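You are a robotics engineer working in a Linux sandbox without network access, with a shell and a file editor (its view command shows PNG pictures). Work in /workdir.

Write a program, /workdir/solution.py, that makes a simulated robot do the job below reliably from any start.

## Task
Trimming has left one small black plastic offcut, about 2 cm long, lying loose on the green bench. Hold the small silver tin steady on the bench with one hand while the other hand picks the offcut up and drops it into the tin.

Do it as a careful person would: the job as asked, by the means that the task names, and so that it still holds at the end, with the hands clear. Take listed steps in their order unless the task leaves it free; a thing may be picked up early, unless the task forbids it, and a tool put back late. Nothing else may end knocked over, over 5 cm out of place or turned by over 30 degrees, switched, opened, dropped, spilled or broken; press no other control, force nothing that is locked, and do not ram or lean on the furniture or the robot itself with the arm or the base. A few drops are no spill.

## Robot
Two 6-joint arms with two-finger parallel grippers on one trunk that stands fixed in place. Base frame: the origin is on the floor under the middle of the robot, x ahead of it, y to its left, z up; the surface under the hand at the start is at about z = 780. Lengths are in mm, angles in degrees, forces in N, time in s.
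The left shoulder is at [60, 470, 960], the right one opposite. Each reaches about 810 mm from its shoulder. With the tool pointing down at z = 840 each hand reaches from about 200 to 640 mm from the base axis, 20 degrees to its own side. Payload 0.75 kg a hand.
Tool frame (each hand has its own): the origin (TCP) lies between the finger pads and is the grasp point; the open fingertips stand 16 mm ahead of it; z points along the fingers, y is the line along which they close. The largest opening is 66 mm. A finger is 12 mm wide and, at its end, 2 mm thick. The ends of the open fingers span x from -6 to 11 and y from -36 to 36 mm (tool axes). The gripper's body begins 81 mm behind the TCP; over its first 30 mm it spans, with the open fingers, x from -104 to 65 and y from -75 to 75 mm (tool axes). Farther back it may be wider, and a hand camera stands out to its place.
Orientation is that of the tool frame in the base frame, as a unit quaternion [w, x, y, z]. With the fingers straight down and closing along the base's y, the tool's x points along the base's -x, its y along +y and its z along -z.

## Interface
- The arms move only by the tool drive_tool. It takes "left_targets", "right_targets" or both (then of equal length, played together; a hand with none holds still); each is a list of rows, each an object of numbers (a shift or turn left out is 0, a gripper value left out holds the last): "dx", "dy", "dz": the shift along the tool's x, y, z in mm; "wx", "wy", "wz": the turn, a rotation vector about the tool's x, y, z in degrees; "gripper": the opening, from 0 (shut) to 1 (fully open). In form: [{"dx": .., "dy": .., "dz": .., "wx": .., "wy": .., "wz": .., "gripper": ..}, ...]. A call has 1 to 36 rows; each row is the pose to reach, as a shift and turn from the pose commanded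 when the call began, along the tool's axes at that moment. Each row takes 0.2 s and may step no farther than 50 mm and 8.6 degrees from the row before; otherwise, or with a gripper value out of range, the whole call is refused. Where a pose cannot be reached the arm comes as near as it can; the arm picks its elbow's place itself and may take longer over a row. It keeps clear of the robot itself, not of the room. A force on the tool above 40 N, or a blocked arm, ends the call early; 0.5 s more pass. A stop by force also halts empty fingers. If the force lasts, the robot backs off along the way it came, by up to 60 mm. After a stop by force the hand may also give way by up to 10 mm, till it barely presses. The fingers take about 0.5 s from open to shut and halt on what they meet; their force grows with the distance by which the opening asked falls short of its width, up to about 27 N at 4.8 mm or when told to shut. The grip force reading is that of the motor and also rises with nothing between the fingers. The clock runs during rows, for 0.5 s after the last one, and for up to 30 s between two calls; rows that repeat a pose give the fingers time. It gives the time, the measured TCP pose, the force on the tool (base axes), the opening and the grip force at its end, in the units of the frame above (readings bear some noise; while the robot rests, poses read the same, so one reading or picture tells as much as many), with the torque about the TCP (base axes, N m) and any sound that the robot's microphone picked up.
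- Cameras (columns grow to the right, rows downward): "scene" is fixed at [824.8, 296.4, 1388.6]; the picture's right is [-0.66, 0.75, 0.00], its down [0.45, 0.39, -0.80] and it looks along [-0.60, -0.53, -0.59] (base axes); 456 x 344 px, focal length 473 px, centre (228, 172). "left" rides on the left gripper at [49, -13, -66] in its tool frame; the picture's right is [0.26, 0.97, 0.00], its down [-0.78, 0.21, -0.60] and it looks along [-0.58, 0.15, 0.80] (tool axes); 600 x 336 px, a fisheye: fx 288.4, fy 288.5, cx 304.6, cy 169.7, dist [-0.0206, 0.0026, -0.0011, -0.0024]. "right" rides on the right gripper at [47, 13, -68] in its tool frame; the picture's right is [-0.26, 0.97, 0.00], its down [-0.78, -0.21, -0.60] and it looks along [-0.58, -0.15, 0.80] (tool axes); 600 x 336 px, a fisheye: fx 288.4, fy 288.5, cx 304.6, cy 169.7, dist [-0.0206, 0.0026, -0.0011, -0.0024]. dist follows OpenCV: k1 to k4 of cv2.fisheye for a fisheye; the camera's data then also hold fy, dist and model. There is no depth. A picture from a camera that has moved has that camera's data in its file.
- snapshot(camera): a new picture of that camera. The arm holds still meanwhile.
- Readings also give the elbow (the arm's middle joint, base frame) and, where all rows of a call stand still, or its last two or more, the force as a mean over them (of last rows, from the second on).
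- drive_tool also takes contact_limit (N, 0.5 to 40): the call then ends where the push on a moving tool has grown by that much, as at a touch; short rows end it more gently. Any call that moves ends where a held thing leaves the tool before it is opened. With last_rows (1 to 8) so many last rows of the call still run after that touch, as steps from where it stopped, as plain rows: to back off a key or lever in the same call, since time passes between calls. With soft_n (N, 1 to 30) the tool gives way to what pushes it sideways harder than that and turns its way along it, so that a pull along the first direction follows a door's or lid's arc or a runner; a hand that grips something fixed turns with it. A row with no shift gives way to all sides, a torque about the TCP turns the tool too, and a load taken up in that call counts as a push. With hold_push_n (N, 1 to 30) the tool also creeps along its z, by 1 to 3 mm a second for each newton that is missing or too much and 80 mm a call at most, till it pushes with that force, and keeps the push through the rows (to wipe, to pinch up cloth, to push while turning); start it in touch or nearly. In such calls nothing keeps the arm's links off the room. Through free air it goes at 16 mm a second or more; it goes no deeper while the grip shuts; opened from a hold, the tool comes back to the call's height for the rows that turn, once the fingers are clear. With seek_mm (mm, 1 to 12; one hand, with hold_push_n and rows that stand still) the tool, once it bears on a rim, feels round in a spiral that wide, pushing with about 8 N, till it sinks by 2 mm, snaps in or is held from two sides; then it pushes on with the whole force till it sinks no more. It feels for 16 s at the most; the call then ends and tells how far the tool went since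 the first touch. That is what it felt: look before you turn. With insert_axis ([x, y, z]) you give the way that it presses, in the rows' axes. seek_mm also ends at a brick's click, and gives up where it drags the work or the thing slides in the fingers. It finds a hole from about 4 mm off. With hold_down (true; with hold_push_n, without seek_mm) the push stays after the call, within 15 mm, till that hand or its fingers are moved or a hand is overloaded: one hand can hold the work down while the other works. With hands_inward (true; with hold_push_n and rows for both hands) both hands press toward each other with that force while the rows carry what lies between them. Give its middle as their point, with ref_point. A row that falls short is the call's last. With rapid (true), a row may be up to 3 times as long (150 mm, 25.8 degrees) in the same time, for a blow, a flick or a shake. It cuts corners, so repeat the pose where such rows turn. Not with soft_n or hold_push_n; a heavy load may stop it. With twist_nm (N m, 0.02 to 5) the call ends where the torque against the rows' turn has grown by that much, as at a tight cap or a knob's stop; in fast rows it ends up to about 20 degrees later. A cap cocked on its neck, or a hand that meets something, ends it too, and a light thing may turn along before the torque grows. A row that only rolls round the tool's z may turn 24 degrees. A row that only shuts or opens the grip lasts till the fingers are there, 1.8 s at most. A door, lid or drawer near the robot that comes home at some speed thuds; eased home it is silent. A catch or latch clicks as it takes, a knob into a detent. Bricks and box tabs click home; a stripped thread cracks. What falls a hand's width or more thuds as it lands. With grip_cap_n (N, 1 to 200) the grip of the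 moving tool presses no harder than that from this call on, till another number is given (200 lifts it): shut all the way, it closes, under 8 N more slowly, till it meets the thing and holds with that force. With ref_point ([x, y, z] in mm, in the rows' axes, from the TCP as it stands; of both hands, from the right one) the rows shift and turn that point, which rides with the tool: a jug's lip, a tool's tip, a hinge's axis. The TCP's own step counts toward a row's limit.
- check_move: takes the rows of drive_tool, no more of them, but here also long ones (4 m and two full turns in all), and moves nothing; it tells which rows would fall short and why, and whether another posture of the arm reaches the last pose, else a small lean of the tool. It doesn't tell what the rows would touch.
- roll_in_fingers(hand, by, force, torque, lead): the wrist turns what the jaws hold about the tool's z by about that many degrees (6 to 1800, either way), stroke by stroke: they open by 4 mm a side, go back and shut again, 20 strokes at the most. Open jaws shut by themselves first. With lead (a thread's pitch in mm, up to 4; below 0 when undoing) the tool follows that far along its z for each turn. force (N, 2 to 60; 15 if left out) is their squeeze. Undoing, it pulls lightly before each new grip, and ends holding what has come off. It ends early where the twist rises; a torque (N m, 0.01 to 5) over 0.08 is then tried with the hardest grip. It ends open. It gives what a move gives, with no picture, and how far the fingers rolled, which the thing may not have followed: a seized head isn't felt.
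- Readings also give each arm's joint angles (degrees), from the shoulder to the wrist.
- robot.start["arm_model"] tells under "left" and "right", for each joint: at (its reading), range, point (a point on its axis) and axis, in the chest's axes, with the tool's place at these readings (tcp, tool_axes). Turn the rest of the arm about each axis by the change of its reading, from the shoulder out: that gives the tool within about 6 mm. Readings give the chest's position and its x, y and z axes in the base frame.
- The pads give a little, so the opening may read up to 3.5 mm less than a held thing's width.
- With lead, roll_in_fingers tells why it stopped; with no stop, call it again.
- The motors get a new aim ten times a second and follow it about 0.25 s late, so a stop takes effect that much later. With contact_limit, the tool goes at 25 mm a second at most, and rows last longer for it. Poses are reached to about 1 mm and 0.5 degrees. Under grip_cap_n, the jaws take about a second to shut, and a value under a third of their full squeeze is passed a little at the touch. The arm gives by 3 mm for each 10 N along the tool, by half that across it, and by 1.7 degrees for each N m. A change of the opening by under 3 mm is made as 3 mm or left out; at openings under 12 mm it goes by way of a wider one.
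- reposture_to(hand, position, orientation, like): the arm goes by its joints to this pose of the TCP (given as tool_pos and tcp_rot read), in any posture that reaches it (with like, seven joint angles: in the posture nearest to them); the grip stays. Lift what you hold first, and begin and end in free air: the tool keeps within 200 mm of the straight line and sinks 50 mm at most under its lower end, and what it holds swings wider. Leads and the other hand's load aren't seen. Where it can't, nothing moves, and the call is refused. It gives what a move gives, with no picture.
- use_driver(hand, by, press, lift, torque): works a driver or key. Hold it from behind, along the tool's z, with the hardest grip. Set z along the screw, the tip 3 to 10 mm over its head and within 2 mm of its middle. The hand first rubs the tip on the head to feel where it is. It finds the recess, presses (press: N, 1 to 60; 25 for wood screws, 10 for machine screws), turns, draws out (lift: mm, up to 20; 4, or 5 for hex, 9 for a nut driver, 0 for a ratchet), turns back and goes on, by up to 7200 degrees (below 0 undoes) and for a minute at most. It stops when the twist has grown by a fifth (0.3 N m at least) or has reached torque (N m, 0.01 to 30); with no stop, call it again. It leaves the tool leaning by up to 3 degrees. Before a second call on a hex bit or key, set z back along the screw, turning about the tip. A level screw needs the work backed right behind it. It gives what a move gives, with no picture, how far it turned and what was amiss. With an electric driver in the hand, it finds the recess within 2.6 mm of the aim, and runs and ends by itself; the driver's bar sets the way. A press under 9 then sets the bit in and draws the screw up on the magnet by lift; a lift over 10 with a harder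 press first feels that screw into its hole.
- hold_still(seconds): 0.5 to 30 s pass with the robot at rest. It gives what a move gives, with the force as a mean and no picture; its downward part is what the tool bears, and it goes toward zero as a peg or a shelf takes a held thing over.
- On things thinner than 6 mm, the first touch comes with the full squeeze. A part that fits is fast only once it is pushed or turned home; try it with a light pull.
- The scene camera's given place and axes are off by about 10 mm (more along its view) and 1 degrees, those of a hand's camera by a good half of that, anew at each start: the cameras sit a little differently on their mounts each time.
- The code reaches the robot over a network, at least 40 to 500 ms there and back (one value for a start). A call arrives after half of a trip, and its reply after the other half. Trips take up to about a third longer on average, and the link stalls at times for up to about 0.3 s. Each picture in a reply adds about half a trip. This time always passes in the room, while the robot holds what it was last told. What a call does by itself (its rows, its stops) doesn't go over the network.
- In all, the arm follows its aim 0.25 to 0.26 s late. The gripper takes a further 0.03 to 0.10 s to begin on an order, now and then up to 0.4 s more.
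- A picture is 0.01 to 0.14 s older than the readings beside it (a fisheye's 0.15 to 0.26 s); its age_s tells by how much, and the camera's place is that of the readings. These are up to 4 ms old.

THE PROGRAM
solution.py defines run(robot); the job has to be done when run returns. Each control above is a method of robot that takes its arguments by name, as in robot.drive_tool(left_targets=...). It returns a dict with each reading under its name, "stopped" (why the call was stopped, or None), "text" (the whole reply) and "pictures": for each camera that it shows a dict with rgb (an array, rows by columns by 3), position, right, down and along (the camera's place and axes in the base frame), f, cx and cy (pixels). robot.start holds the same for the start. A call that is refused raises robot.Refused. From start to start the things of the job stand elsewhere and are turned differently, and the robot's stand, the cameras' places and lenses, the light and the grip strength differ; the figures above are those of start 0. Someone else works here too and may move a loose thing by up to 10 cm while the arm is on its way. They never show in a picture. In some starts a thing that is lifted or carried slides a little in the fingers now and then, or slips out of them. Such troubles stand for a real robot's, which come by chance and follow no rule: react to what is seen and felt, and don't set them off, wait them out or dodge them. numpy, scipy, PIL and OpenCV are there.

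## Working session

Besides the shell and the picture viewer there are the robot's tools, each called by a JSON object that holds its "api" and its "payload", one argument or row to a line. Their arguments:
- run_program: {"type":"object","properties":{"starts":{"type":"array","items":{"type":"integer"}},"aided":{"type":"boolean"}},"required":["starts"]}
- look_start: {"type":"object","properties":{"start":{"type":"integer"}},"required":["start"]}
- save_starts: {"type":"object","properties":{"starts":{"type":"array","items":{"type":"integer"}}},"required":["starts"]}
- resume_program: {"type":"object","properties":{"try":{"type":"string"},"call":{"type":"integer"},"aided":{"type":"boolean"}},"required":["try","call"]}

Start 0 reads:
t: 0.0
left_tool_pos: [278.9, 80.7, 1066.6]
left_tcp_rot: [-0.003, 0.001, 1.0, 0.005]
left_force: [0.3, 0.5, 0.0]
left_ft_torque: [-0.11, -0.02, 0.01]
left_width: 66.0
left_finger_force: 0.1
left_joint angles: [60.7, 18.5, 0.0, 63.7, 0.0, 98.5, 60.6]
left_elbow: [133.9, 338.0, 1226.3]
right_tool_pos: [359.3, -215.1, 1065.9]
right_tcp_rot: [-0.004, -0.001, 1.0, -0.004]
right_force: [0.4, 0.1, 0.3]
right_ft_torque: [-0.09, 0.03, -0.04]
right_width: 66.0
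right_finger_force: 0.1
right_joint angles: [40.5, 7.1, 0.0, 79.9, 0.0, 93.7, 40.4]
right_elbow: [132.9, -407.1, 1250.0]
chest position: [0.1, 0.0, 960.0]
chest axes: [[1.0, -0.0002, 0.0], [0.0002, 1.0, 0.0], [0.0, 0.0, 1.0]]
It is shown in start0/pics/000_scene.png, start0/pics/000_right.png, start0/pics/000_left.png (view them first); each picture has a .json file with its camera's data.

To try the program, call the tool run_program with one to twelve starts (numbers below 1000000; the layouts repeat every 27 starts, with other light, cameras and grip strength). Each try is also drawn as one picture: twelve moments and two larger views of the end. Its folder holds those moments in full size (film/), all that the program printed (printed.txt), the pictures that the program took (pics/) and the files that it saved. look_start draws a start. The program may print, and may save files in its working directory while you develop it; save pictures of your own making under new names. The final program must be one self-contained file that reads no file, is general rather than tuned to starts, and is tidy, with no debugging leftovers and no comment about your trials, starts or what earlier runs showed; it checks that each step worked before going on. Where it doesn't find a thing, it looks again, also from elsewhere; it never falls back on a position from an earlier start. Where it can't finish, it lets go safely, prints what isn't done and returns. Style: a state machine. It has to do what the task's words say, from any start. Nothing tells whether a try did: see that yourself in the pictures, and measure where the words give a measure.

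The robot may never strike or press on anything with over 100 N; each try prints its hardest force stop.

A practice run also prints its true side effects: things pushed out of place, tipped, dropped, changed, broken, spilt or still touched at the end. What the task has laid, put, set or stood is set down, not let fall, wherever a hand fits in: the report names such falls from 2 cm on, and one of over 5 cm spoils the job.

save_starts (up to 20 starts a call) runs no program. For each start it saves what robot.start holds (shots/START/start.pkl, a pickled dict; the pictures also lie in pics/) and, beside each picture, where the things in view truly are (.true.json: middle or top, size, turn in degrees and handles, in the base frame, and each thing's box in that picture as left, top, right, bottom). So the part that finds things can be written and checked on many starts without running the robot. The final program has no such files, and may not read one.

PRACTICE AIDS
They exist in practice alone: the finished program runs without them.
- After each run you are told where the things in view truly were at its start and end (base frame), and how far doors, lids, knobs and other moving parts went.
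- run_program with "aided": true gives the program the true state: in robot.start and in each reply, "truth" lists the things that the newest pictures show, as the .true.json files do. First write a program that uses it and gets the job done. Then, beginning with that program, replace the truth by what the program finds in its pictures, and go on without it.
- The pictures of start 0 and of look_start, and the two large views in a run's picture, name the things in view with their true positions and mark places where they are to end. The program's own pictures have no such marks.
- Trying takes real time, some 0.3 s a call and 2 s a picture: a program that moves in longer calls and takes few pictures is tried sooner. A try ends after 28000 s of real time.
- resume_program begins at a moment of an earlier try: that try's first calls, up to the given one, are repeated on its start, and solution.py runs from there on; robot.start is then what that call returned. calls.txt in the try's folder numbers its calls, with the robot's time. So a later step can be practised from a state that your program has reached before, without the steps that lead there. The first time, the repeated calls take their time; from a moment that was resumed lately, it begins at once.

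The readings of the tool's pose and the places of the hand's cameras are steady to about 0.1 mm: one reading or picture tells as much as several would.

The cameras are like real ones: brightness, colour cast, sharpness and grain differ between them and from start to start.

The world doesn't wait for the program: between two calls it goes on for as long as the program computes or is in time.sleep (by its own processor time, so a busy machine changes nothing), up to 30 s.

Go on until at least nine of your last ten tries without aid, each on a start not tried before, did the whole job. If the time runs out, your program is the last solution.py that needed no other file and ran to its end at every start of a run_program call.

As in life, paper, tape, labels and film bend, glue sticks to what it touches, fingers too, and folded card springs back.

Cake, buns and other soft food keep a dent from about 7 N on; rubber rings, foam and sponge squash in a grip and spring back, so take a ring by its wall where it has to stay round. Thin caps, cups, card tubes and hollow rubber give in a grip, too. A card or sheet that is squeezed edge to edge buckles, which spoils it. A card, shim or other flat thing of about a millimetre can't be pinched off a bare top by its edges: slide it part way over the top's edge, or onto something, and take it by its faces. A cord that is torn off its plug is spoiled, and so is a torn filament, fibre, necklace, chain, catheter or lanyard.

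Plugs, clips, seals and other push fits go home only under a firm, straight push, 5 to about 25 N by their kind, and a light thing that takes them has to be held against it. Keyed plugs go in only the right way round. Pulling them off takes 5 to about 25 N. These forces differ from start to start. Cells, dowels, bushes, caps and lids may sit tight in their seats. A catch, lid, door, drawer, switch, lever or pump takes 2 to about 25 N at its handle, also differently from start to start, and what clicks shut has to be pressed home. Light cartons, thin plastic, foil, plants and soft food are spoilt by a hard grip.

```bash
cd /workdir; ls -laR . | head -50; cat start0/pics/*.json
```

```text
.:
total 16
drwxr-xr-x  4 agent agent 4096 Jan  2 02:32 .
drwxr-xr-x 22 root  root  4096 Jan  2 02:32 ..
drwxr-xr-x  2 agent agent 4096 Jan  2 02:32 pics
drwxr-xr-x  3 agent agent 4096 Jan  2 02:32 start0

./pics:
total 8
drwxr-xr-x 2 agent agent 4096 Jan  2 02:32 .
drwxr-xr-x 4 agent agent 4096 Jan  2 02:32 ..

./start0:
total 12
drwxr-xr-x 3 agent agent 4096 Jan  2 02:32 .
drwxr-xr-x 4 agent agent 4096 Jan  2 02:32 ..
drwxr-xr-x 2 agent agent 4096 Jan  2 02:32 pics

./start0/pics:
total 724
drwxr-xr-x 2 agent agent   4096 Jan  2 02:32 .
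drwxr-xr-x 3 agent agent   4096 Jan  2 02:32 ..
-rw-r--r-- 1 agent agent    272 Jan  1  1970 000_left.json
-rw-r--r-- 1 agent agent 289695 Jan  1  1970 000_left.png
-rw-r--r-- 1 agent agent    276 Jan  1  1970 000_right.json
-rw-r--r-- 1 agent agent 228792 Jan  1  1970 000_right.png
-rw-r--r-- 1 agent agent    194 Jan  1  1970 000_scene.json
-rw-r--r-- 1 agent agent 200460 Jan  1  1970 000_scene.png
{"position": [230.0, 67.7, 1132.7], "right": [-0.2562, 0.9666, 0.0108], "down": [0.779, 0.1998, 0.5943], "along": [0.5723, 0.1607, -0.8042], "f": 288.4, "cx": 304.6, "cy": 169.7, "fy": 288.5, "dist": [-0.0206, 0.0026, -0.0011, -0.0024], "model": "fisheye", "age_s": 0.181}{"position": [312.7, -201.0, 1134.0], "right": [0.2535, 0.9672, -0.0117], "down": [0.7817, -0.1977, 0.5914], "along": [0.5698, -0.1591, -0.8062], "f": 288.4, "cx": 304.6, "cy": 169.7, "fy": 288.5, "dist": [-0.0206, 0.0026, -0.0011, -0.0024], "model": "fisheye", "age_s": 0.23}{"position": [824.8, 296.4, 1388.6], "right": [-0.6605, 0.7509, 0.0], "down": [0.4465, 0.3927, -0.804], "along": [-0.6037, -0.531, -0.5946], "f": 472.6, "cx": 228.0, "cy": 172.0, "age_s": 0.019}
```

View /workdir/start0/pics/000_scene.png

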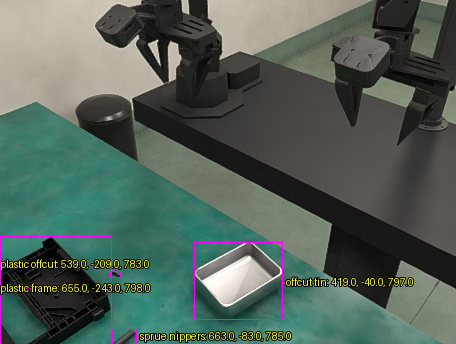

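View /workdir/start0/pics/000_right.png

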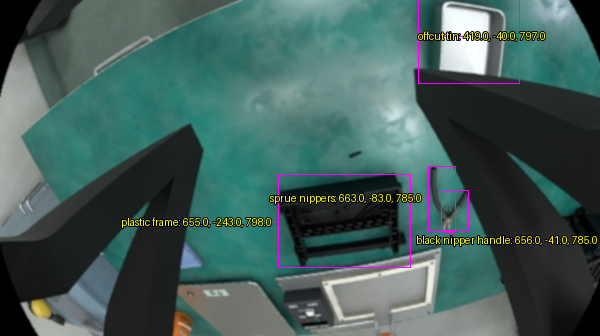

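View /workdir/start0/pics/000_left.png

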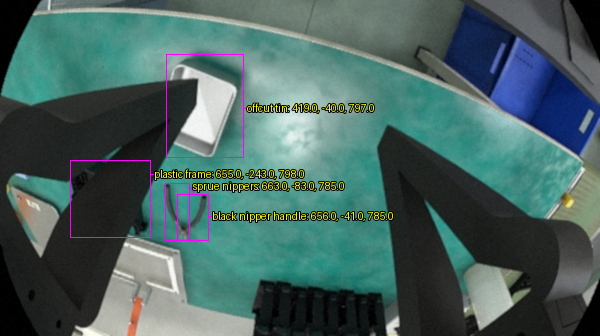

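{"api": "save_starts", "payload": {
  "starts": [0,1,2,3,4,5,6,7,8,9,10,11,12,13]
}}

```text
shots/0: start.pkl, pics/000_scene.true.json, pics/000_right.true.json, pics/000_left.true.json
shots/1: start.pkl, pics/000_scene.true.json, pics/000_right.true.json, pics/000_left.true.json
shots/2: start.pkl, pics/000_scene.true.json, pics/000_right.true.json, pics/000_left.true.json
shots/3: start.pkl, pics/000_scene.true.json, pics/000_right.true.json, pics/000_left.true.json
shots/4: start.pkl, pics/000_scene.true.json, pics/000_right.true.json, pics/000_left.true.json
shots/5: start.pkl, pics/000_scene.true.json, pics/000_right.true.json, pics/000_left.true.json
shots/6: start.pkl, pics/000_scene.true.json, pics/000_right.true.json, pics/000_left.true.json
shots/7: start.pkl, pics/000_scene.true.json, pics/000_right.true.json, pics/000_left.true.json
shots/8: start.pkl, pics/000_scene.true.json, pics/000_right.true.json, pics/000_left.true.json
shots/9: start.pkl, pics/000_scene.true.json, pics/000_right.true.json, pics/000_left.true.json
shots/10: start.pkl, pics/000_scene.true.json, pics/000_right.true.json, pics/000_left.true.json
shots/11: start.pkl, pics/000_scene.true.json, pics/000_right.true.json, pics/000_left.true.json
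shots/12: start.pkl, pics/000_scene.true.json, pics/000_right.true.json, pics/000_left.true.json
shots/13: start.pkl, pics/000_scene.true.json, pics/000_right.true.json, pics/000_left.true.json
```

```bash
cd /workdir; ls -R shots | head -40; cat shots/0/pics/*.true.json; python -c "
import pickle,pprint
d=pickle.load(open('shots/0/start.pkl','rb'))
for k,v in d.items():
    if k=='pictures':
        for c,p in v.items(): print(c,{a:(b.shape if a=='rgb' else b) for a,b in p.items()})
    else: print(k,':',v)
"; nproc; python -V; pip list 2>/dev/null
```

```text
shots:
0
1
10
11
12
13
2
3
4
5
6
7
8
9

shots/0:
pics
start.pkl

shots/0/pics:
000_left.json
000_left.png
000_left.true.json
000_right.json
000_right.png
000_right.true.json
000_scene.json
000_scene.png
000_scene.true.json

shots/1:
pics
start.pkl

shots/1/pics:
000_left.json
000_left.png
000_left.true.json
000_right.json
{"time_s": 0.0, "things": [{"name": "offcut tin", "centre": [419.0, -40.0, 797.0], "size": [90.0, 120.0, 35.0], "yaw": 78.0, "tilt": 0, "foot_top_z": [780.0, 815.0], "box": [166, 54, 243, 157]}, {"name": "plastic offcut", "centre": [539.0, -209.0, 783.0], "size": [19.0, 6.0, 5.0], "yaw": -78.0, "tilt": 1, "foot_top_z": [780.0, 785.0]}, {"name": "plastic frame", "centre": [655.0, -243.0, 798.0], "size": [190.0, 150.0, 36.0], "yaw": -94.0, "tilt": 0, "foot_top_z": [780.0, 816.0], "box": [70, 160, 150, 237]}, {"name": "sprue nippers", "centre": [663.0, -83.0, 785.0], "size": [150.0, 35.0, 13.0], "yaw": 6.0, "tilt": 0, "foot_top_z": [779.0, 791.0], "box": [165, 183, 189, 240]}, {"name": "black nipper handle", "centre": [656.0, -41.0, 785.0], "moves": "turns", "axis": [0.0, 0.0, -1.0], "pivot": [710.0, -69.0, 785.0], "now": 20.0, "shut_open": [0.0, 20.0], "box": [177, 194, 208, 240]}]}{"time_s": 0.0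, "things": [{"name": "offcut tin", "centre": [419.0, -40.0, 797.0], "size": [90.0, 120.0, 35.0], "yaw": 78.0, "tilt": 0, "foot_top_z": [780.0, 815.0], "box": [418, -10, 519, 83]}, {"name": "plastic offcut", "centre": [539.0, -209.0, 783.0], "size": [19.0, 6.0, 5.0], "yaw": -78.0, "tilt": 1, "foot_top_z": [780.0, 785.0]}, {"name": "plastic frame", "centre": [655.0, -243.0, 798.0], "size": [190.0, 150.0, 36.0], "yaw": -94.0, "tilt": 0, "foot_top_z": [780.0, 816.0], "box": [278, 174, 410, 267]}, {"name": "sprue nippers", "centre": [663.0, -83.0, 785.0], "size": [150.0, 35.0, 13.0], "yaw": 6.0, "tilt": 0, "foot_top_z": [779.0, 791.0], "box": [428, 166, 455, 231]}, {"name": "black nipper handle", "centre": [656.0, -41.0, 785.0], "moves": "turns", "axis": [0.0, 0.0, -1.0], "pivot": [710.0, -69.0, 785.0], "now": 20.0, "shut_open": [0.0, 20.0], "box": [441, 190, 468, 230]}]}{"time_s": 0.0, "things": [{"name": "offcut tin", "centre": [419.0, -40.0, 797.0], "size": [90.0, 120.0, 35.0], "yaw": 78.0, "tilt": 0, "foot_top_z": [780.0, 815.0], "box": [194, 242, 282, 319]}, {"name": "plastic offcut", "centre": [539.0, -209.0, 783.0], "size": [19.0, 6.0, 5.0], "yaw": -78.0, "tilt": 1, "foot_top_z": [780.0, 785.0], "box": [110, 271, 120, 277]}, {"name": "plastic frame", "centre": [655.0, -243.0, 798.0], "size": [190.0, 150.0, 36.0], "yaw": -94.0, "tilt": 0, "foot_top_z": [780.0, 816.0], "box": [0, 236, 111, 344]}, {"name": "sprue nippers", "centre": [663.0, -83.0, 785.0], "size": [150.0, 35.0, 13.0], "yaw": 6.0, "tilt": 0, "foot_top_z": [779.0, 791.0], "box": [112, 329, 136, 344]}, {"name": "black nipper handle", "centre": [656.0, -41.0, 785.0], "moves": "turns", "axis": [0.0, 0.0, -1.0], "pivot": [710.0, -69.0, 785.0], "now": 20.0, "shut_open": [0.0, 20.0]}]}stopped : None
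text : t: 0.0
left_tool_pos: [278.9, 80.7, 1066.6]
left_tcp_rot: [-0.003, 0.001, 1.0, 0.005]
left_force: [0.3, 0.5, 0.0]
left_ft_torque: [-0.11, -0.02, 0.01]
left_width: 66.0
left_finger_force: 0.1
left_joint angles: [60.7, 18.5, 0.0, 63.7, 0.0, 98.5, 60.6]
left_elbow: [133.9, 338.0, 1226.3]
right_tool_pos: [359.3, -215.1, 1065.9]
right_tcp_rot: [-0.004, -0.001, 1.0, -0.004]
right_force: [0.4, 0.1, 0.3]
right_ft_torque: [-0.09, 0.03, -0.04]
right_width: 66.0
right_finger_force: 0.1
right_joint angles: [40.5, 7.1, 0.0, 79.9, 0.0, 93.7, 40.4]
right_elbow: [132.9, -407.1, 1250.0]
chest position: [0.1, 0.0, 960.0]
chest axes: [[1.0, -0.0002, 0.0], [0.0002, 1.0, 0.0], [0.0, 0.0, 1.0]]
t : 0.0
left_tool_pos : [278.9, 80.7, 1066.6]
left_tcp_rot : [-0.003, 0.001, 1.0, 0.005]
left_force : [0.3, 0.5, 0.0]
left_ft_torque : [-0.11, -0.02, 0.01]
left_width : 66.0
left_finger_force : 0.1
left_joint angles : [60.7, 18.5, 0.0, 63.7, 0.0, 98.5, 60.6]
left_elbow : [133.9, 338.0, 1226.3]
right_tool_pos : [359.3, -215.1, 1065.9]
right_tcp_rot : [-0.004, -0.001, 1.0, -0.004]
right_force : [0.4, 0.1, 0.3]
right_ft_torque : [-0.09, 0.03, -0.04]
right_width : 66.0
right_finger_force : 0.1
right_joint angles : [40.5, 7.1, 0.0, 79.9, 0.0, 93.7, 40.4]
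right_elbow : [132.9, -407.1, 1250.0]
chest position : [0.1, 0.0, 960.0]
chest axes : [[1.0, -0.0002, 0.0], [0.0002, 1.0, 0.0], [0.0, 0.0, 1.0]]
scene {'position': array([ 824.8,  296.4, 1388.6]), 'right': array([-0.6605,  0.7509,  0.    ]), 'down': array([ 0.4465,  0.3927, -0.804 ]), 'along': array([-0.6037, -0.531 , -0.5946]), 'f': 472.6, 'cx': 228.0, 'cy': 172.0, 'age_s': 0.019, 'rgb': (344, 456, 3)}
right {'position': array([ 312.7, -201. , 1134. ]), 'right': array([ 0.2535,  0.9672, -0.0117]), 'down': array([ 0.7817, -0.1977,  0.5914]), 'along': array([ 0.5698, -0.1591, -0.8062]), 'f': 288.4, 'cx': 304.6, 'cy': 169.7, 'fy': 288.5, 'dist': array([-0.0206,  0.0026, -0.0011, -0.0024]), 'model': 'fisheye', 'age_s': 0.23, 'rgb': (336, 600, 3)}
left {'position': array([ 230. ,   67.7, 1132.7]), 'right': array([-0.2562,  0.9666,  0.0108]), 'down': array([0.779 , 0.1998, 0.5943]), 'along': array([ 0.5723,  0.1607, -0.8042]), 'f': 288.4, 'cx': 304.6, 'cy': 169.7, 'fy': 288.5, 'dist': array([-0.0206,  0.0026, -0.0011, -0.0024]), 'model': 'fisheye', 'age_s': 0.181, 'rgb': (336, 600, 3)}
arm_model : {'left': {'at': [60.65, 18.49, 0.01, 63.69, 0.01, 98.49, 60.56], 'range': [[-175.0, 175.0], [-104.0, 70.0], [0.0, 0.0], [2.0, 178.0], [-175.0, 175.0], [-105.0, 126.0], [-175.0, 175.0]], 'point': [[60.0, 470.0, -48.1], [60.0, 470.0, 0.0], [60.0, 470.0, 0.0], [134.3, 337.9, 265.6], [231.4, 165.1, 292.9], [280.0, 78.8, 306.5], [279.3, 79.8, 201.7]], 'axis': [[0.0, 0.0, -1.0], [0.8717, 0.4901, 0.0], [0.0, 0.0, 0.0], [0.8717, 0.4901, 0.0], [-0.4855, 0.8636, -0.1361], [0.8717, 0.4901, -0.0002], [0.0059, -0.0101, 0.9999]], 'slides': [False, False, False, False, False, False, False], 'tcp': [278.8, 80.8, 106.7], 'tool_axes': [[-1.0, 0.0008, 0.0052], [0.0008, 0.9999, 0.0101], [-0.0052, 0.0101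, -0.9999]]}, 'right': {'at': [40.49, 7.13, 0.0, 79.92, -0.03, 93.71, 40.36], 'range': [[-175.0, 175.0], [-104.0, 70.0], [0.0, 0.0], [2.0, 178.0], [-175.0, 175.0], [-105.0, 126.0], [-175.0, 175.0]], 'point': [[60.0, -470.0, -48.0], [60.0, -470.0, 0.0], [60.0, -470.0, 0.0], [133.3, -407.5, 290.3], [285.2, -277.8, 300.6], [361.1, -212.9, 305.7], [360.1, -213.9, 201.0]], 'axis': [[0.0, 0.0, 1.0], [-0.6493, 0.7605, 0.0], [0.0, 0.0, 0.0], [-0.6493, 0.7605, 0.0], [0.7595, 0.6484, 0.0515], [-0.6493, 0.7606, -0.0006], [-0.0097, -0.009, -0.9999]], 'slides': [False, False, False, False, False, False, False], 'tcp': [359.3, -214.7, 106.0], 'tool_axes': [[-1.0, -0.0014, 0.0089], [-0.0015, 1.0, -0.009], [-0.0089, -0.009, -0.9999]]}}
2
Python 3.13.15
```

{"api": "save_starts", "payload": {
  "starts": [14,15,16,17,18,19,20,21,22,23,24,25,26]
}}

```text
shots/14: start.pkl, pics/000_scene.true.json, pics/000_right.true.json, pics/000_left.true.json
shots/15: start.pkl, pics/000_scene.true.json, pics/000_right.true.json, pics/000_left.true.json
shots/16: start.pkl, pics/000_scene.true.json, pics/000_right.true.json, pics/000_left.true.json
shots/17: start.pkl, pics/000_scene.true.json, pics/000_right.true.json, pics/000_left.true.json
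shots/18: start.pkl, pics/000_scene.true.json, pics/000_right.true.json, pics/000_left.true.json
shots/19: start.pkl, pics/000_scene.true.json, pics/000_right.true.json, pics/000_left.true.json
shots/20: start.pkl, pics/000_scene.true.json, pics/000_right.true.json, pics/000_left.true.json
shots/21: start.pkl, pics/000_scene.true.json, pics/000_right.true.json, pics/000_left.true.json
shots/22: start.pkl, pics/000_scene.true.json, pics/000_right.true.json, pics/000_left.true.json
shots/23: start.pkl, pics/000_scene.true.json, pics/000_right.true.json, pics/000_left.true.json
shots/24: start.pkl, pics/000_scene.true.json, pics/000_right.true.json, pics/000_left.true.json
shots/25: start.pkl, pics/000_scene.true.json, pics/000_right.true.json, pics/000_left.true.json
shots/26: start.pkl, pics/000_scene.true.json, pics/000_right.true.json, pics/000_left.true.json
```

```bash
cd /workdir; cat > summ.py <<'E'
import json,glob,pickle,sys
for s in sorted(int(p.split('/')[1]) for p in glob.glob('shots/*')):
    th={}
    for c in ('scene','left','right'):
        for t in json.load(open(f'shots/{s}/pics/000_{c}.true.json'))['things']:
            th.setdefault(t['name'],dict(t,seen=''))
            if 'box' in t: th[t['name']]['seen']+=c[0]
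    d=pickle.load(open(f'shots/{s}/start.pkl','rb'))
    print(s,'L',d['left_tool_pos'],'R',d['right_tool_pos'],d['chest position'],d['pictures']['scene']['position'])
    for n,t in th.items():
        if 'size' in t: print('    ',n,t['centre'],t['size'],t['yaw'],t['foot_top_z'],t['seen'])
E
python summ.py
```

```text
0 L [278.9, 80.7, 1066.6] R [359.3, -215.1, 1065.9] [0.1, 0.0, 960.0] [ 824.8  296.4 1388.6]
     offcut tin [419.0, -40.0, 797.0] [90.0, 120.0, 35.0] 78.0 [780.0, 815.0] slr
     plastic offcut [539.0, -209.0, 783.0] [19.0, 6.0, 5.0] -78.0 [780.0, 785.0] s
     plastic frame [655.0, -243.0, 798.0] [190.0, 150.0, 36.0] -94.0 [780.0, 816.0] slr
     sprue nippers [663.0, -83.0, 785.0] [150.0, 35.0, 13.0] 6.0 [779.0, 791.0] slr
1 L [313.0, 167.0, 1095.9] R [345.9, -75.5, 1041.5] [0.0, 0.1, 960.0] [-151.1  306.6 1466. ]
     offcut tin [313.0, 114.0, 797.0] [90.0, 120.0, 35.0] -50.0 [780.0, 815.0] slr
     plastic offcut [282.0, -66.0, 783.0] [19.0, 6.0, 5.0] -71.0 [780.0, 785.0] lr
     plastic frame [555.0, -193.0, 798.0] [190.0, 150.0, 36.0] -94.0 [780.0, 816.0] slr
     sprue nippers [563.0, 149.0, 785.0] [150.0, 35.0, 13.0] 6.0 [779.0, 791.0] sl
2 L [341.8, 95.0, 1000.7] R [335.3, -250.4, 1060.3] [0.1, -0.0, 960.1] [-210.8 -453.1 1375.1]
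     offcut tin [302.0, 30.0, 797.0] [90.0, 120.0, 35.0] 105.0 [780.0, 815.0] slr
     plastic offcut [302.0, -240.0, 783.0] [19.0, 6.0, 5.0] 5.0 [780.0, 785.0] slr
     sprue nippers [473.0, 101.0, 785.0] [150.0, 35.0, 13.0] 6.0 [779.0, 791.0] slr
     plastic frame [605.0, -193.0, 798.0] [190.0, 150.0, 36.0] -94.0 [780.0, 816.0] slr
3 L [302.3, 184.8, 1090.2] R [328.3, -132.7, 1000.8] [0.1, -0.1, 960.1] [ 918.3   33.1 1360.7]
     offcut tin [354.0, 80.0, 797.0] [90.0, 120.0, 35.0] 13.0 [780.0, 815.0] slr
     plastic offcut [516.0, -60.0, 783.0] [19.0, 6.0, 5.0] -87.0 [780.0, 785.0] sr
     plastic frame [605.0, -193.0, 798.0] [190.0, 150.0, 36.0] -94.0 [780.0, 816.0] sr
4 L [354.4, 374.7, 1080.5] R [351.7, -37.9, 998.7] [-0.1, -0.0, 960.1] [ 918.4  384.5 1305.5]
     offcut tin [415.0, 181.0, 797.0] [90.0, 120.0, 35.0] 33.0 [780.0, 815.0] slr
     plastic offcut [524.0, 124.0, 783.0] [19.0, 6.0, 5.0] -179.0 [780.0, 785.0] sl
     plastic frame [605.0, -193.0, 798.0] [190.0, 150.0, 36.0] -94.0 [780.0, 816.0] lr
     sprue nippers [613.0, 254.0, 785.0] [150.0, 35.0, 13.0] 6.0 [779.0, 791.0] lr
5 L [393.4, 237.4, 1036.0] R [280.9, -73.5, 1073.4] [-0.1, 0.1, 960.0] [ 802.9  211.1 1439. ]
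     offcut tin [437.0, 87.0, 797.0] [90.0, 120.0, 35.0] -36.0 [780.0, 815.0] slr
     plastic offcut [386.0, -68.0, 783.0] [19.0, 6.0, 5.0] 90.0 [780.0, 785.0] slr
     sprue nippers [613.0, 33.0, 785.0] [150.0, 35.0, 13.0] 6.0 [779.0, 791.0] r
     plastic frame [605.0, -193.0, 798.0] [190.0, 150.0, 36.0] -94.0 [780.0, 816.0] slr
6 L [353.8, 15.5, 997.9] R [376.3, -292.6, 1047.2] [0.1, -0.1, 960.3] [ 965.5 -481.  1759.6]
     offcut tin [462.0, -99.0, 797.0] [90.0, 120.0, 35.0] 170.0 [780.0, 815.0] slr
     sprue nippers [663.0, -10.0, 785.0] [150.0, 35.0, 13.0] 6.0 [779.0, 791.0] sl
     plastic frame [655.0, -243.0, 798.0] [190.0, 150.0, 36.0] -94.0 [780.0, 816.0] slr
7 L [289.6, -9.5, 998.0] R [322.4, -266.7, 1120.7] [0.0, 0.1, 960.1] [ 856.7 -502.1 1336.2]
     offcut tin [317.0, -49.0, 797.0] [90.0, 120.0, 35.0] 153.0 [780.0, 815.0] slr
     plastic offcut [491.0, -324.0, 783.0] [19.0, 6.0, 5.0] -84.0 [780.0, 785.0] s
     sprue nippers [563.0, -7.0, 785.0] [150.0, 35.0, 13.0] 6.0 [779.0, 791.0] slr
     plastic frame [555.0, -193.0, 798.0] [190.0, 150.0, 36.0] -94.0 [780.0, 816.0] slr
8 L [353.6, 19.4, 999.0] R [367.1, -313.8, 1090.9] [0.1, -0.0, 960.0] [1120.9 -335.  1736.6]
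     offcut tin [352.0, -12.0, 797.0] [90.0, 120.0, 35.0] 174.0 [780.0, 815.0] slr
     plastic offcut [543.0, -308.0, 783.0] [19.0, 6.0, 5.0] -178.0 [780.0, 785.0] l
     sprue nippers [663.0, 7.0, 785.0] [150.0, 35.0, 13.0] 6.0 [779.0, 791.0] sl
     plastic frame [655.0, -193.0, 798.0] [190.0, 150.0, 36.0] -94.0 [780.0, 816.0] slr
9 L [327.4, 135.6, 1000.2] R [365.3, -204.6, 1042.2] [-0.1, -0.3, 959.9] [ -20.6  316.9 1474.1]
     offcut tin [343.0, 48.0, 797.0] [90.0, 120.0, 35.0] 170.0 [780.0, 815.0] slr
     plastic offcut [374.0, -103.0, 783.0] [19.0, 6.0, 5.0] 151.0 [780.0, 785.0] lr
     sprue nippers [538.0, 52.0, 785.0] [150.0, 35.0, 13.0] 6.0 [779.0, 791.0] slr
     plastic frame [655.0, -243.0, 798.0] [190.0, 150.0, 36.0] -94.0 [780.0, 816.0] slr
10 L [353.3, 24.3, 997.7] R [317.2, -366.3, 1034.4] [-0.1, 0.0, 960.0] [ 805.8  -68.  1389.4]
     offcut tin [369.0, -125.0, 797.0] [90.0, 120.0, 35.0] -14.0 [780.0, 815.0] slr
     plastic offcut [371.0, -237.0, 783.0] [19.0, 6.0, 5.0] -168.0 [780.0, 785.0] slr
     sprue nippers [613.0, 7.0, 785.0] [150.0, 35.0, 13.0] 6.0 [779.0, 791.0] lr
     plastic frame [605.0, -193.0, 798.0] [190.0, 150.0, 36.0] -94.0 [780.0, 816.0] lr
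11 L [330.2, 129.1, 1000.7] R [306.4, -178.6, 1078.6] [-0.0, 0.2, 959.7] [ 558.4 -414.1 1452.7]
     offcut tin [315.0, 84.0, 797.0] [90.0, 120.0, 35.0] 149.0 [780.0, 815.0] slr
     plastic offcut [262.0, -233.0, 783.0] [19.0, 6.0, 5.0] 159.0 [780.0, 785.0] slr
     sprue nippers [563.0, 7.0, 785.0] [150.0, 35.0, 13.0] 6.0 [779.0, 791.0] sl
     plastic frame [555.0, -143.0, 798.0] [190.0, 150.0, 36.0] -94.0 [780.0, 816.0] slr
12 L [348.7, 63.1, 999.3] R [410.8, -329.1, 1086.4] [0.1, -0.0, 960.0] [ 746.  -217.5 1476.8]
     offcut tin [409.0, -39.0, 797.0] [90.0, 120.0, 35.0] -145.0 [780.0, 815.0] slr
     plastic offcut [291.0, -218.0, 783.0] [19.0, 6.0, 5.0] 68.0 [780.0, 785.0] lr
     sprue nippers [613.0, -49.0, 785.0] [150.0, 35.0, 13.0] 6.0 [779.0, 791.0] lr
     plastic frame [605.0, -193.0, 798.0] [190.0, 150.0, 36.0] -94.0 [780.0, 816.0] lr
13 L [312.8, 167.2, 1048.2] R [314.1, -164.2, 1090.9] [0.1, 0.0, 960.1] [ 700.4  171.  1430.5]
     offcut tin [310.0, 24.0, 797.0] [90.0, 120.0, 35.0] -180.0 [780.0, 815.0] slr
     plastic offcut [388.0, -39.0, 783.0] [19.0, 6.0, 5.0] 145.0 [780.0, 785.0] slr
     sprue nippers [472.0, 101.0, 785.0] [150.0, 35.0, 13.0] 6.0 [779.0, 791.0] lr
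     plastic frame [605.0, -193.0, 798.0] [190.0, 150.0, 36.0] -94.0 [780.0, 816.0] slr
14 L [268.4, 110.9, 1064.3] R [326.5, -136.9, 1000.4] [-0.0, 0.0, 960.1] [ 787.3 -355.1 1383.2]
     offcut tin [443.0, 58.0, 797.0] [90.0, 120.0, 35.0] -92.0 [780.0, 815.0] slr
     plastic offcut [431.0, -182.0, 783.0] [19.0, 6.0, 5.0] -84.0 [780.0, 785.0] slr
     plastic frame [655.0, -193.0, 798.0] [190.0, 150.0, 36.0] -94.0 [780.0, 816.0] r
     sprue nippers [663.0, 70.0, 785.0] [150.0, 35.0, 13.0] 6.0 [779.0, 791.0] sl
15 L [341.5, 93.3, 1027.8] R [338.2, -246.5, 1092.5] [-0.2, -0.0, 960.0] [1049.5   -4.8 1674.6]
     offcut tin [376.0, -43.0, 797.0] [90.0, 120.0, 35.0] 102.0 [780.0, 815.0] slr
     plastic offcut [443.0, -165.0, 783.0] [19.0, 6.0, 5.0] 80.0 [780.0, 785.0] lr
     sprue nippers [663.0, -56.0, 785.0] [150.0, 35.0, 13.0] 6.0 [779.0, 791.0] sl
     plastic frame [655.0, -193.0, 798.0] [190.0, 150.0, 36.0] -94.0 [780.0, 816.0] sr
16 L [283.2, 65.3, 1068.8] R [262.7, -123.6, 1077.6] [0.1, -0.1, 960.0] [1005.1  -98.6 1334.2]
     offcut tin [447.0, 79.0, 797.0] [90.0, 120.0, 35.0] -96.0 [780.0, 815.0] slr
     plastic offcut [466.0, -316.0, 783.0] [19.0, 6.0, 5.0] 124.0 [780.0, 785.0] s
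     sprue nippers [613.0, 12.0, 785.0] [150.0, 35.0, 13.0] 6.0 [779.0, 791.0] slr
17 L [399.8, 345.9, 1048.9] R [353.7, -11.8, 998.1] [-0.0, 0.1, 959.9] [ 819.2  216.7 1351.2]
     offcut tin [313.0, 148.0, 797.0] [90.0, 120.0, 35.0] -137.0 [780.0, 815.0] slr
     plastic offcut [325.0, 22.0, 783.0] [19.0, 6.0, 5.0] -9.0 [780.0, 785.0] slr
     sprue nippers [511.0, 101.0, 785.0] [150.0, 35.0, 13.0] 6.0 [779.0, 791.0] lr
     plastic frame [555.0, -193.0, 798.0] [190.0, 150.0, 36.0] -94.0 [780.0, 816.0] lr
     stretch film roll [580.0, 710.0, 905.0] [100.0, 98.0, 250.0] -90.0 [780.0, 1030.0] l
18 L [260.6, 128.3, 1084.3] R [329.1, -129.6, 1000.8] [0.0, 0.1, 959.9] [ 838.2 -292.5 1348. ]
     offcut tin [324.0, 84.0, 797.0] [90.0, 120.0, 35.0] 121.0 [780.0, 815.0] slr
     plastic offcut [425.0, -204.0, 783.0] [19.0, 6.0, 5.0] -63.0 [780.0, 785.0] slr
     plastic frame [605.0, -193.0, 798.0] [190.0, 150.0, 36.0] -94.0 [780.0, 816.0] lr
     sprue nippers [516.0, 102.0, 785.0] [150.0, 35.0, 13.0] 6.0 [779.0, 791.0] slr
19 L [327.3, 134.4, 1031.7] R [371.9, -191.3, 1026.0] [0.0, -0.2, 960.1] [1158.9 -379.3 1508.9]
     offcut tin [400.0, 74.0, 797.0] [90.0, 120.0, 35.0] 60.0 [780.0, 815.0] slr
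     plastic offcut [368.0, -260.0, 783.0] [19.0, 6.0, 5.0] -9.0 [780.0, 785.0] lr
     plastic frame [605.0, -193.0, 798.0] [190.0, 150.0, 36.0] -94.0 [780.0, 816.0] slr
     sprue nippers [613.0, -34.0, 785.0] [150.0, 35.0, 13.0] 6.0 [779.0, 791.0] sl
20 L [313.3, 277.9, 1131.0] R [352.9, -26.9, 1022.4] [0.3, 0.1, 960.2] [ 576.  -228.9 1563.9]
     offcut tin [532.0, 148.0, 797.0] [90.0, 120.0, 35.0] 26.0 [780.0, 815.0] slr
     plastic offcut [336.0, 47.0, 783.0] [19.0, 6.0, 5.0] 157.0 [780.0, 785.0] lr
     plastic frame [605.0, -193.0, 798.0] [190.0, 150.0, 36.0] -94.0 [780.0, 816.0] lr
     sprue nippers [613.0, 260.0, 785.0] [150.0, 35.0, 13.0] 6.0 [779.0, 791.0] sl
21 L [287.8, 38.8, 1063.9] R [331.0, -256.1, 1119.0] [-0.1, 0.0, 960.0] [ -73.6 -358.3 1484.2]
     offcut tin [390.0, -49.0, 797.0] [90.0, 120.0, 35.0] -5.0 [780.0, 815.0] slr
     plastic offcut [324.0, -202.0, 783.0] [19.0, 6.0, 5.0] -137.0 [780.0, 785.0] slr
     sprue nippers [613.0, -33.0, 785.0] [150.0, 35.0, 13.0] 6.0 [779.0, 791.0] slr
     plastic frame [605.0, -243.0, 798.0] [190.0, 150.0, 36.0] -94.0 [780.0, 816.0] slr
22 L [315.8, 161.2, 1067.4] R [268.4, -109.5, 1076.8] [-0.1, 0.0, 960.0] [ 732.1 -159.  1445.7]
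     offcut tin [365.0, 110.0, 797.0] [90.0, 120.0, 35.0] -153.0 [780.0, 815.0] slr
     plastic offcut [392.0, -90.0, 783.0] [19.0, 6.0, 5.0] 119.0 [780.0, 785.0] sl
     sprue nippers [535.0, 51.0, 785.0] [150.0, 35.0, 13.0] 6.0 [779.0, 791.0] sl
23 L [335.0, 115.7, 1000.6] R [313.0, -166.9, 1092.0] [-0.0, 0.2, 960.0] [ 816.4   54.2 1432.3]
     offcut tin [343.0, 23.0, 797.0] [90.0, 120.0, 35.0] -142.0 [780.0, 815.0] slr
     plastic offcut [489.0, -60.0, 783.0] [19.0, 6.0, 5.0] -80.0 [780.0, 785.0] s
     sprue nippers [613.0, 111.0, 785.0] [150.0, 35.0, 13.0] 6.0 [779.0, 791.0] l
     plastic frame [605.0, -143.0, 798.0] [190.0, 150.0, 36.0] -94.0 [780.0, 816.0] slr
24 L [335.4, 114.1, 1000.7] R [312.8, -166.9, 1079.9] [0.1, -0.1, 960.0] [ 622.6 -299.  1486.1]
     offcut tin [316.0, 72.0, 797.0] [90.0, 120.0, 35.0] -170.0 [780.0, 815.0] slr
     plastic offcut [337.0, -196.0, 783.0] [19.0, 6.0, 5.0] -89.0 [780.0, 785.0] slr
     sprue nippers [471.0, 101.0, 785.0] [150.0, 35.0, 13.0] 6.0 [779.0, 791.0] slr
     plastic frame [605.0, -193.0, 798.0] [190.0, 150.0, 36.0] -94.0 [780.0, 816.0] r
25 L [342.6, 89.2, 1039.0] R [412.8, -266.0, 1024.8] [-0.2, 0.0, 959.8] [-170.4 -459.5 1326.6]
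     offcut tin [360.0, 13.0, 797.0] [90.0, 120.0, 35.0] 57.0 [780.0, 815.0] slr
     plastic offcut [418.0, -158.0, 783.0] [19.0, 6.0, 5.0] 109.0 [780.0, 785.0] slr
     plastic frame [655.0, -193.0, 798.0] [190.0, 150.0, 36.0] -94.0 [780.0, 816.0] slr
     sprue nippers [663.0, 24.0, 785.0] [150.0, 35.0, 13.0] 6.0 [779.0, 791.0] sl
26 L [345.3, 79.6, 1000.0] R [355.9, -219.5, 1062.3] [0.0, -0.1, 959.9] [ 822.3 -227.3 1430.8]
     offcut tin [479.0, 36.0, 797.0] [90.0, 120.0, 35.0] 138.0 [780.0, 815.0] slr
     plastic offcut [407.0, -201.0, 783.0] [19.0, 6.0, 5.0] 104.0 [780.0, 785.0] slr
     plastic frame [605.0, -193.0, 798.0] [190.0, 150.0, 36.0] -94.0 [780.0, 816.0] slr
     sprue nippers [675.0, 102.0, 785.0] [150.0, 35.0, 13.0] 6.0 [779.0, 791.0] sl
```

```bash
cd /workdir; cat > mont.py <<'E'
import sys,cv2,numpy as np,pickle
def mont(starts,out):
    rows=[]
    for s in starts:
        d=pickle.load(open(f'shots/{s}/start.pkl','rb'))
        ims=[]
        for c in ('scene','left','right'):
            im=d['pictures'][c]['rgb'][:,:,::-1].copy()
            im=cv2.copyMakeBorder(im,0,max(0,344-im.shape[0]),0,0,cv2.BORDER_CONSTANT)[:344]
            cv2.putText(im,f'{s} {c}',(5,15),0,.5,(0,255,255),1)
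            ims.append(im)
        rows.append(np.hstack(ims))
    w=max(r.shape[1] for r in rows)
    cv2.imwrite(out,np.vstack([cv2.copyMakeBorder(r,0,0,0,w-r.shape[1],cv2.BORDER_CONSTANT) for r in rows]))
for i in range(0,27,4): mont(range(i,min(27,i+4)),f'/tmp/m{i}.png')
E
python mont.py; python -c "
import pickle
for s in range(27):
    d=pickle.load(open(f'shots/{s}/start.pkl','rb'))
    print(s,[(c,p['rgb'].shape,p['f'],p['cx'],p['cy']) for c,p in d['pictures'].items()])
"
```

```text
0 [('scene', (344, 456, 3), 472.6, 228.0, 172.0), ('right', (336, 600, 3), 288.4, 304.6, 169.7), ('left', (336, 600, 3), 288.4, 304.6, 169.7)]
1 [('scene', (344, 456, 3), 472.6, 228.0, 172.0), ('right', (336, 600, 3), 288.4, 304.6, 169.7), ('left', (336, 600, 3), 288.4, 304.6, 169.7)]
2 [('scene', (344, 456, 3), 472.6, 228.0, 172.0), ('right', (336, 600, 3), 288.4, 304.6, 169.7), ('left', (336, 600, 3), 288.4, 304.6, 169.7)]
3 [('scene', (344, 456, 3), 417.5, 228.0, 172.0), ('right', (336, 600, 3), 288.4, 304.6, 169.7), ('left', (336, 600, 3), 288.4, 304.6, 169.7)]
4 [('scene', (344, 456, 3), 453.6, 228.0, 172.0), ('right', (336, 600, 3), 288.4, 304.6, 169.7), ('left', (336, 600, 3), 288.4, 304.6, 169.7)]
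5 [('scene', (344, 456, 3), 472.6, 228.0, 172.0), ('right', (336, 600, 3), 288.4, 304.6, 169.7), ('left', (336, 600, 3), 288.4, 304.6, 169.7)]
6 [('scene', (344, 456, 3), 472.6, 228.0, 172.0), ('right', (336, 600, 3), 288.4, 304.6, 169.7), ('left', (336, 600, 3), 288.4, 304.6, 169.7)]
7 [('scene', (344, 456, 3), 385.1, 228.0, 172.0), ('right', (336, 600, 3), 288.4, 304.6, 169.7), ('left', (336, 600, 3), 288.4, 304.6, 169.7)]
8 [('scene', (344, 456, 3), 472.6, 228.0, 172.0), ('right', (336, 600, 3), 288.4, 304.6, 169.7), ('left', (336, 600, 3), 288.4, 304.6, 169.7)]
9 [('scene', (344, 456, 3), 472.6, 228.0, 172.0), ('right', (336, 600, 3), 288.4, 304.6, 169.7), ('left', (336, 600, 3), 288.4, 304.6, 169.7)]
10 [('scene', (344, 456, 3), 472.6, 228.0, 172.0), ('right', (336, 600, 3), 288.4, 304.6, 169.7), ('left', (336, 600, 3), 288.4, 304.6, 169.7)]
11 [('scene', (344, 456, 3), 411.7, 228.0, 172.0), ('right', (336, 600, 3), 288.4, 304.6, 169.7), ('left', (336, 600, 3), 288.4, 304.6, 169.7)]
12 [('scene', (344, 456, 3), 444.1, 228.0, 172.0), ('right', (336, 600, 3), 288.4, 304.6, 169.7), ('left', (336, 600, 3), 288.4, 304.6, 169.7)]
13 [('scene', (344, 456, 3), 470.8, 228.0, 172.0), ('right', (336, 600, 3), 288.4, 304.6, 169.7), ('left', (336, 600, 3), 288.4, 304.6, 169.7)]
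14 [('scene', (344, 456, 3), 432.3, 228.0, 172.0), ('right', (336, 600, 3), 288.4, 304.6, 169.7), ('left', (336, 600, 3), 288.4, 304.6, 169.7)]
15 [('scene', (344, 456, 3), 472.6, 228.0, 172.0), ('right', (336, 600, 3), 288.4, 304.6, 169.7), ('left', (336, 600, 3), 288.4, 304.6, 169.7)]
16 [('scene', (344, 456, 3), 472.6, 228.0, 172.0), ('right', (336, 600, 3), 288.4, 304.6, 169.7), ('left', (336, 600, 3), 288.4, 304.6, 169.7)]
17 [('scene', (344, 456, 3), 472.6, 228.0, 172.0), ('right', (336, 600, 3), 288.4, 304.6, 169.7), ('left', (336, 600, 3), 288.4, 304.6, 169.7)]
18 [('scene', (344, 456, 3), 408.5, 228.0, 172.0), ('right', (336, 600, 3), 288.4, 304.6, 169.7), ('left', (336, 600, 3), 288.4, 304.6, 169.7)]
19 [('scene', (344, 456, 3), 472.6, 228.0, 172.0), ('right', (336, 600, 3), 288.4, 304.6, 169.7), ('left', (336, 600, 3), 288.4, 304.6, 169.7)]
20 [('scene', (344, 456, 3), 435.4, 228.0, 172.0), ('right', (336, 600, 3), 288.4, 304.6, 169.7), ('left', (336, 600, 3), 288.4, 304.6, 169.7)]
21 [('scene', (344, 456, 3), 472.6, 228.0, 172.0), ('right', (336, 600, 3), 288.4, 304.6, 169.7), ('left', (336, 600, 3), 288.4, 304.6, 169.7)]
22 [('scene', (344, 456, 3), 437.8, 228.0, 172.0), ('right', (336, 600, 3), 288.4, 304.6, 169.7), ('left', (336, 600, 3), 288.4, 304.6, 169.7)]
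23 [('scene', (344, 456, 3), 417.2, 228.0, 172.0), ('right', (336, 600, 3), 288.4, 304.6, 169.7), ('left', (336, 600, 3), 288.4, 304.6, 169.7)]
24 [('scene', (344, 456, 3), 408.2, 228.0, 172.0), ('right', (336, 600, 3), 288.4, 304.6, 169.7), ('left', (336, 600, 3), 288.4, 304.6, 169.7)]
25 [('scene', (344, 456, 3), 472.6, 228.0, 172.0), ('right', (336, 600, 3), 288.4, 304.6, 169.7), ('left', (336, 600, 3), 288.4, 304.6, 169.7)]
26 [('scene', (344, 456, 3), 436.9, 228.0, 172.0), ('right', (336, 600, 3), 288.4, 304.6, 169.7), ('left', (336, 600, 3), 288.4, 304.6, 169.7)]
```

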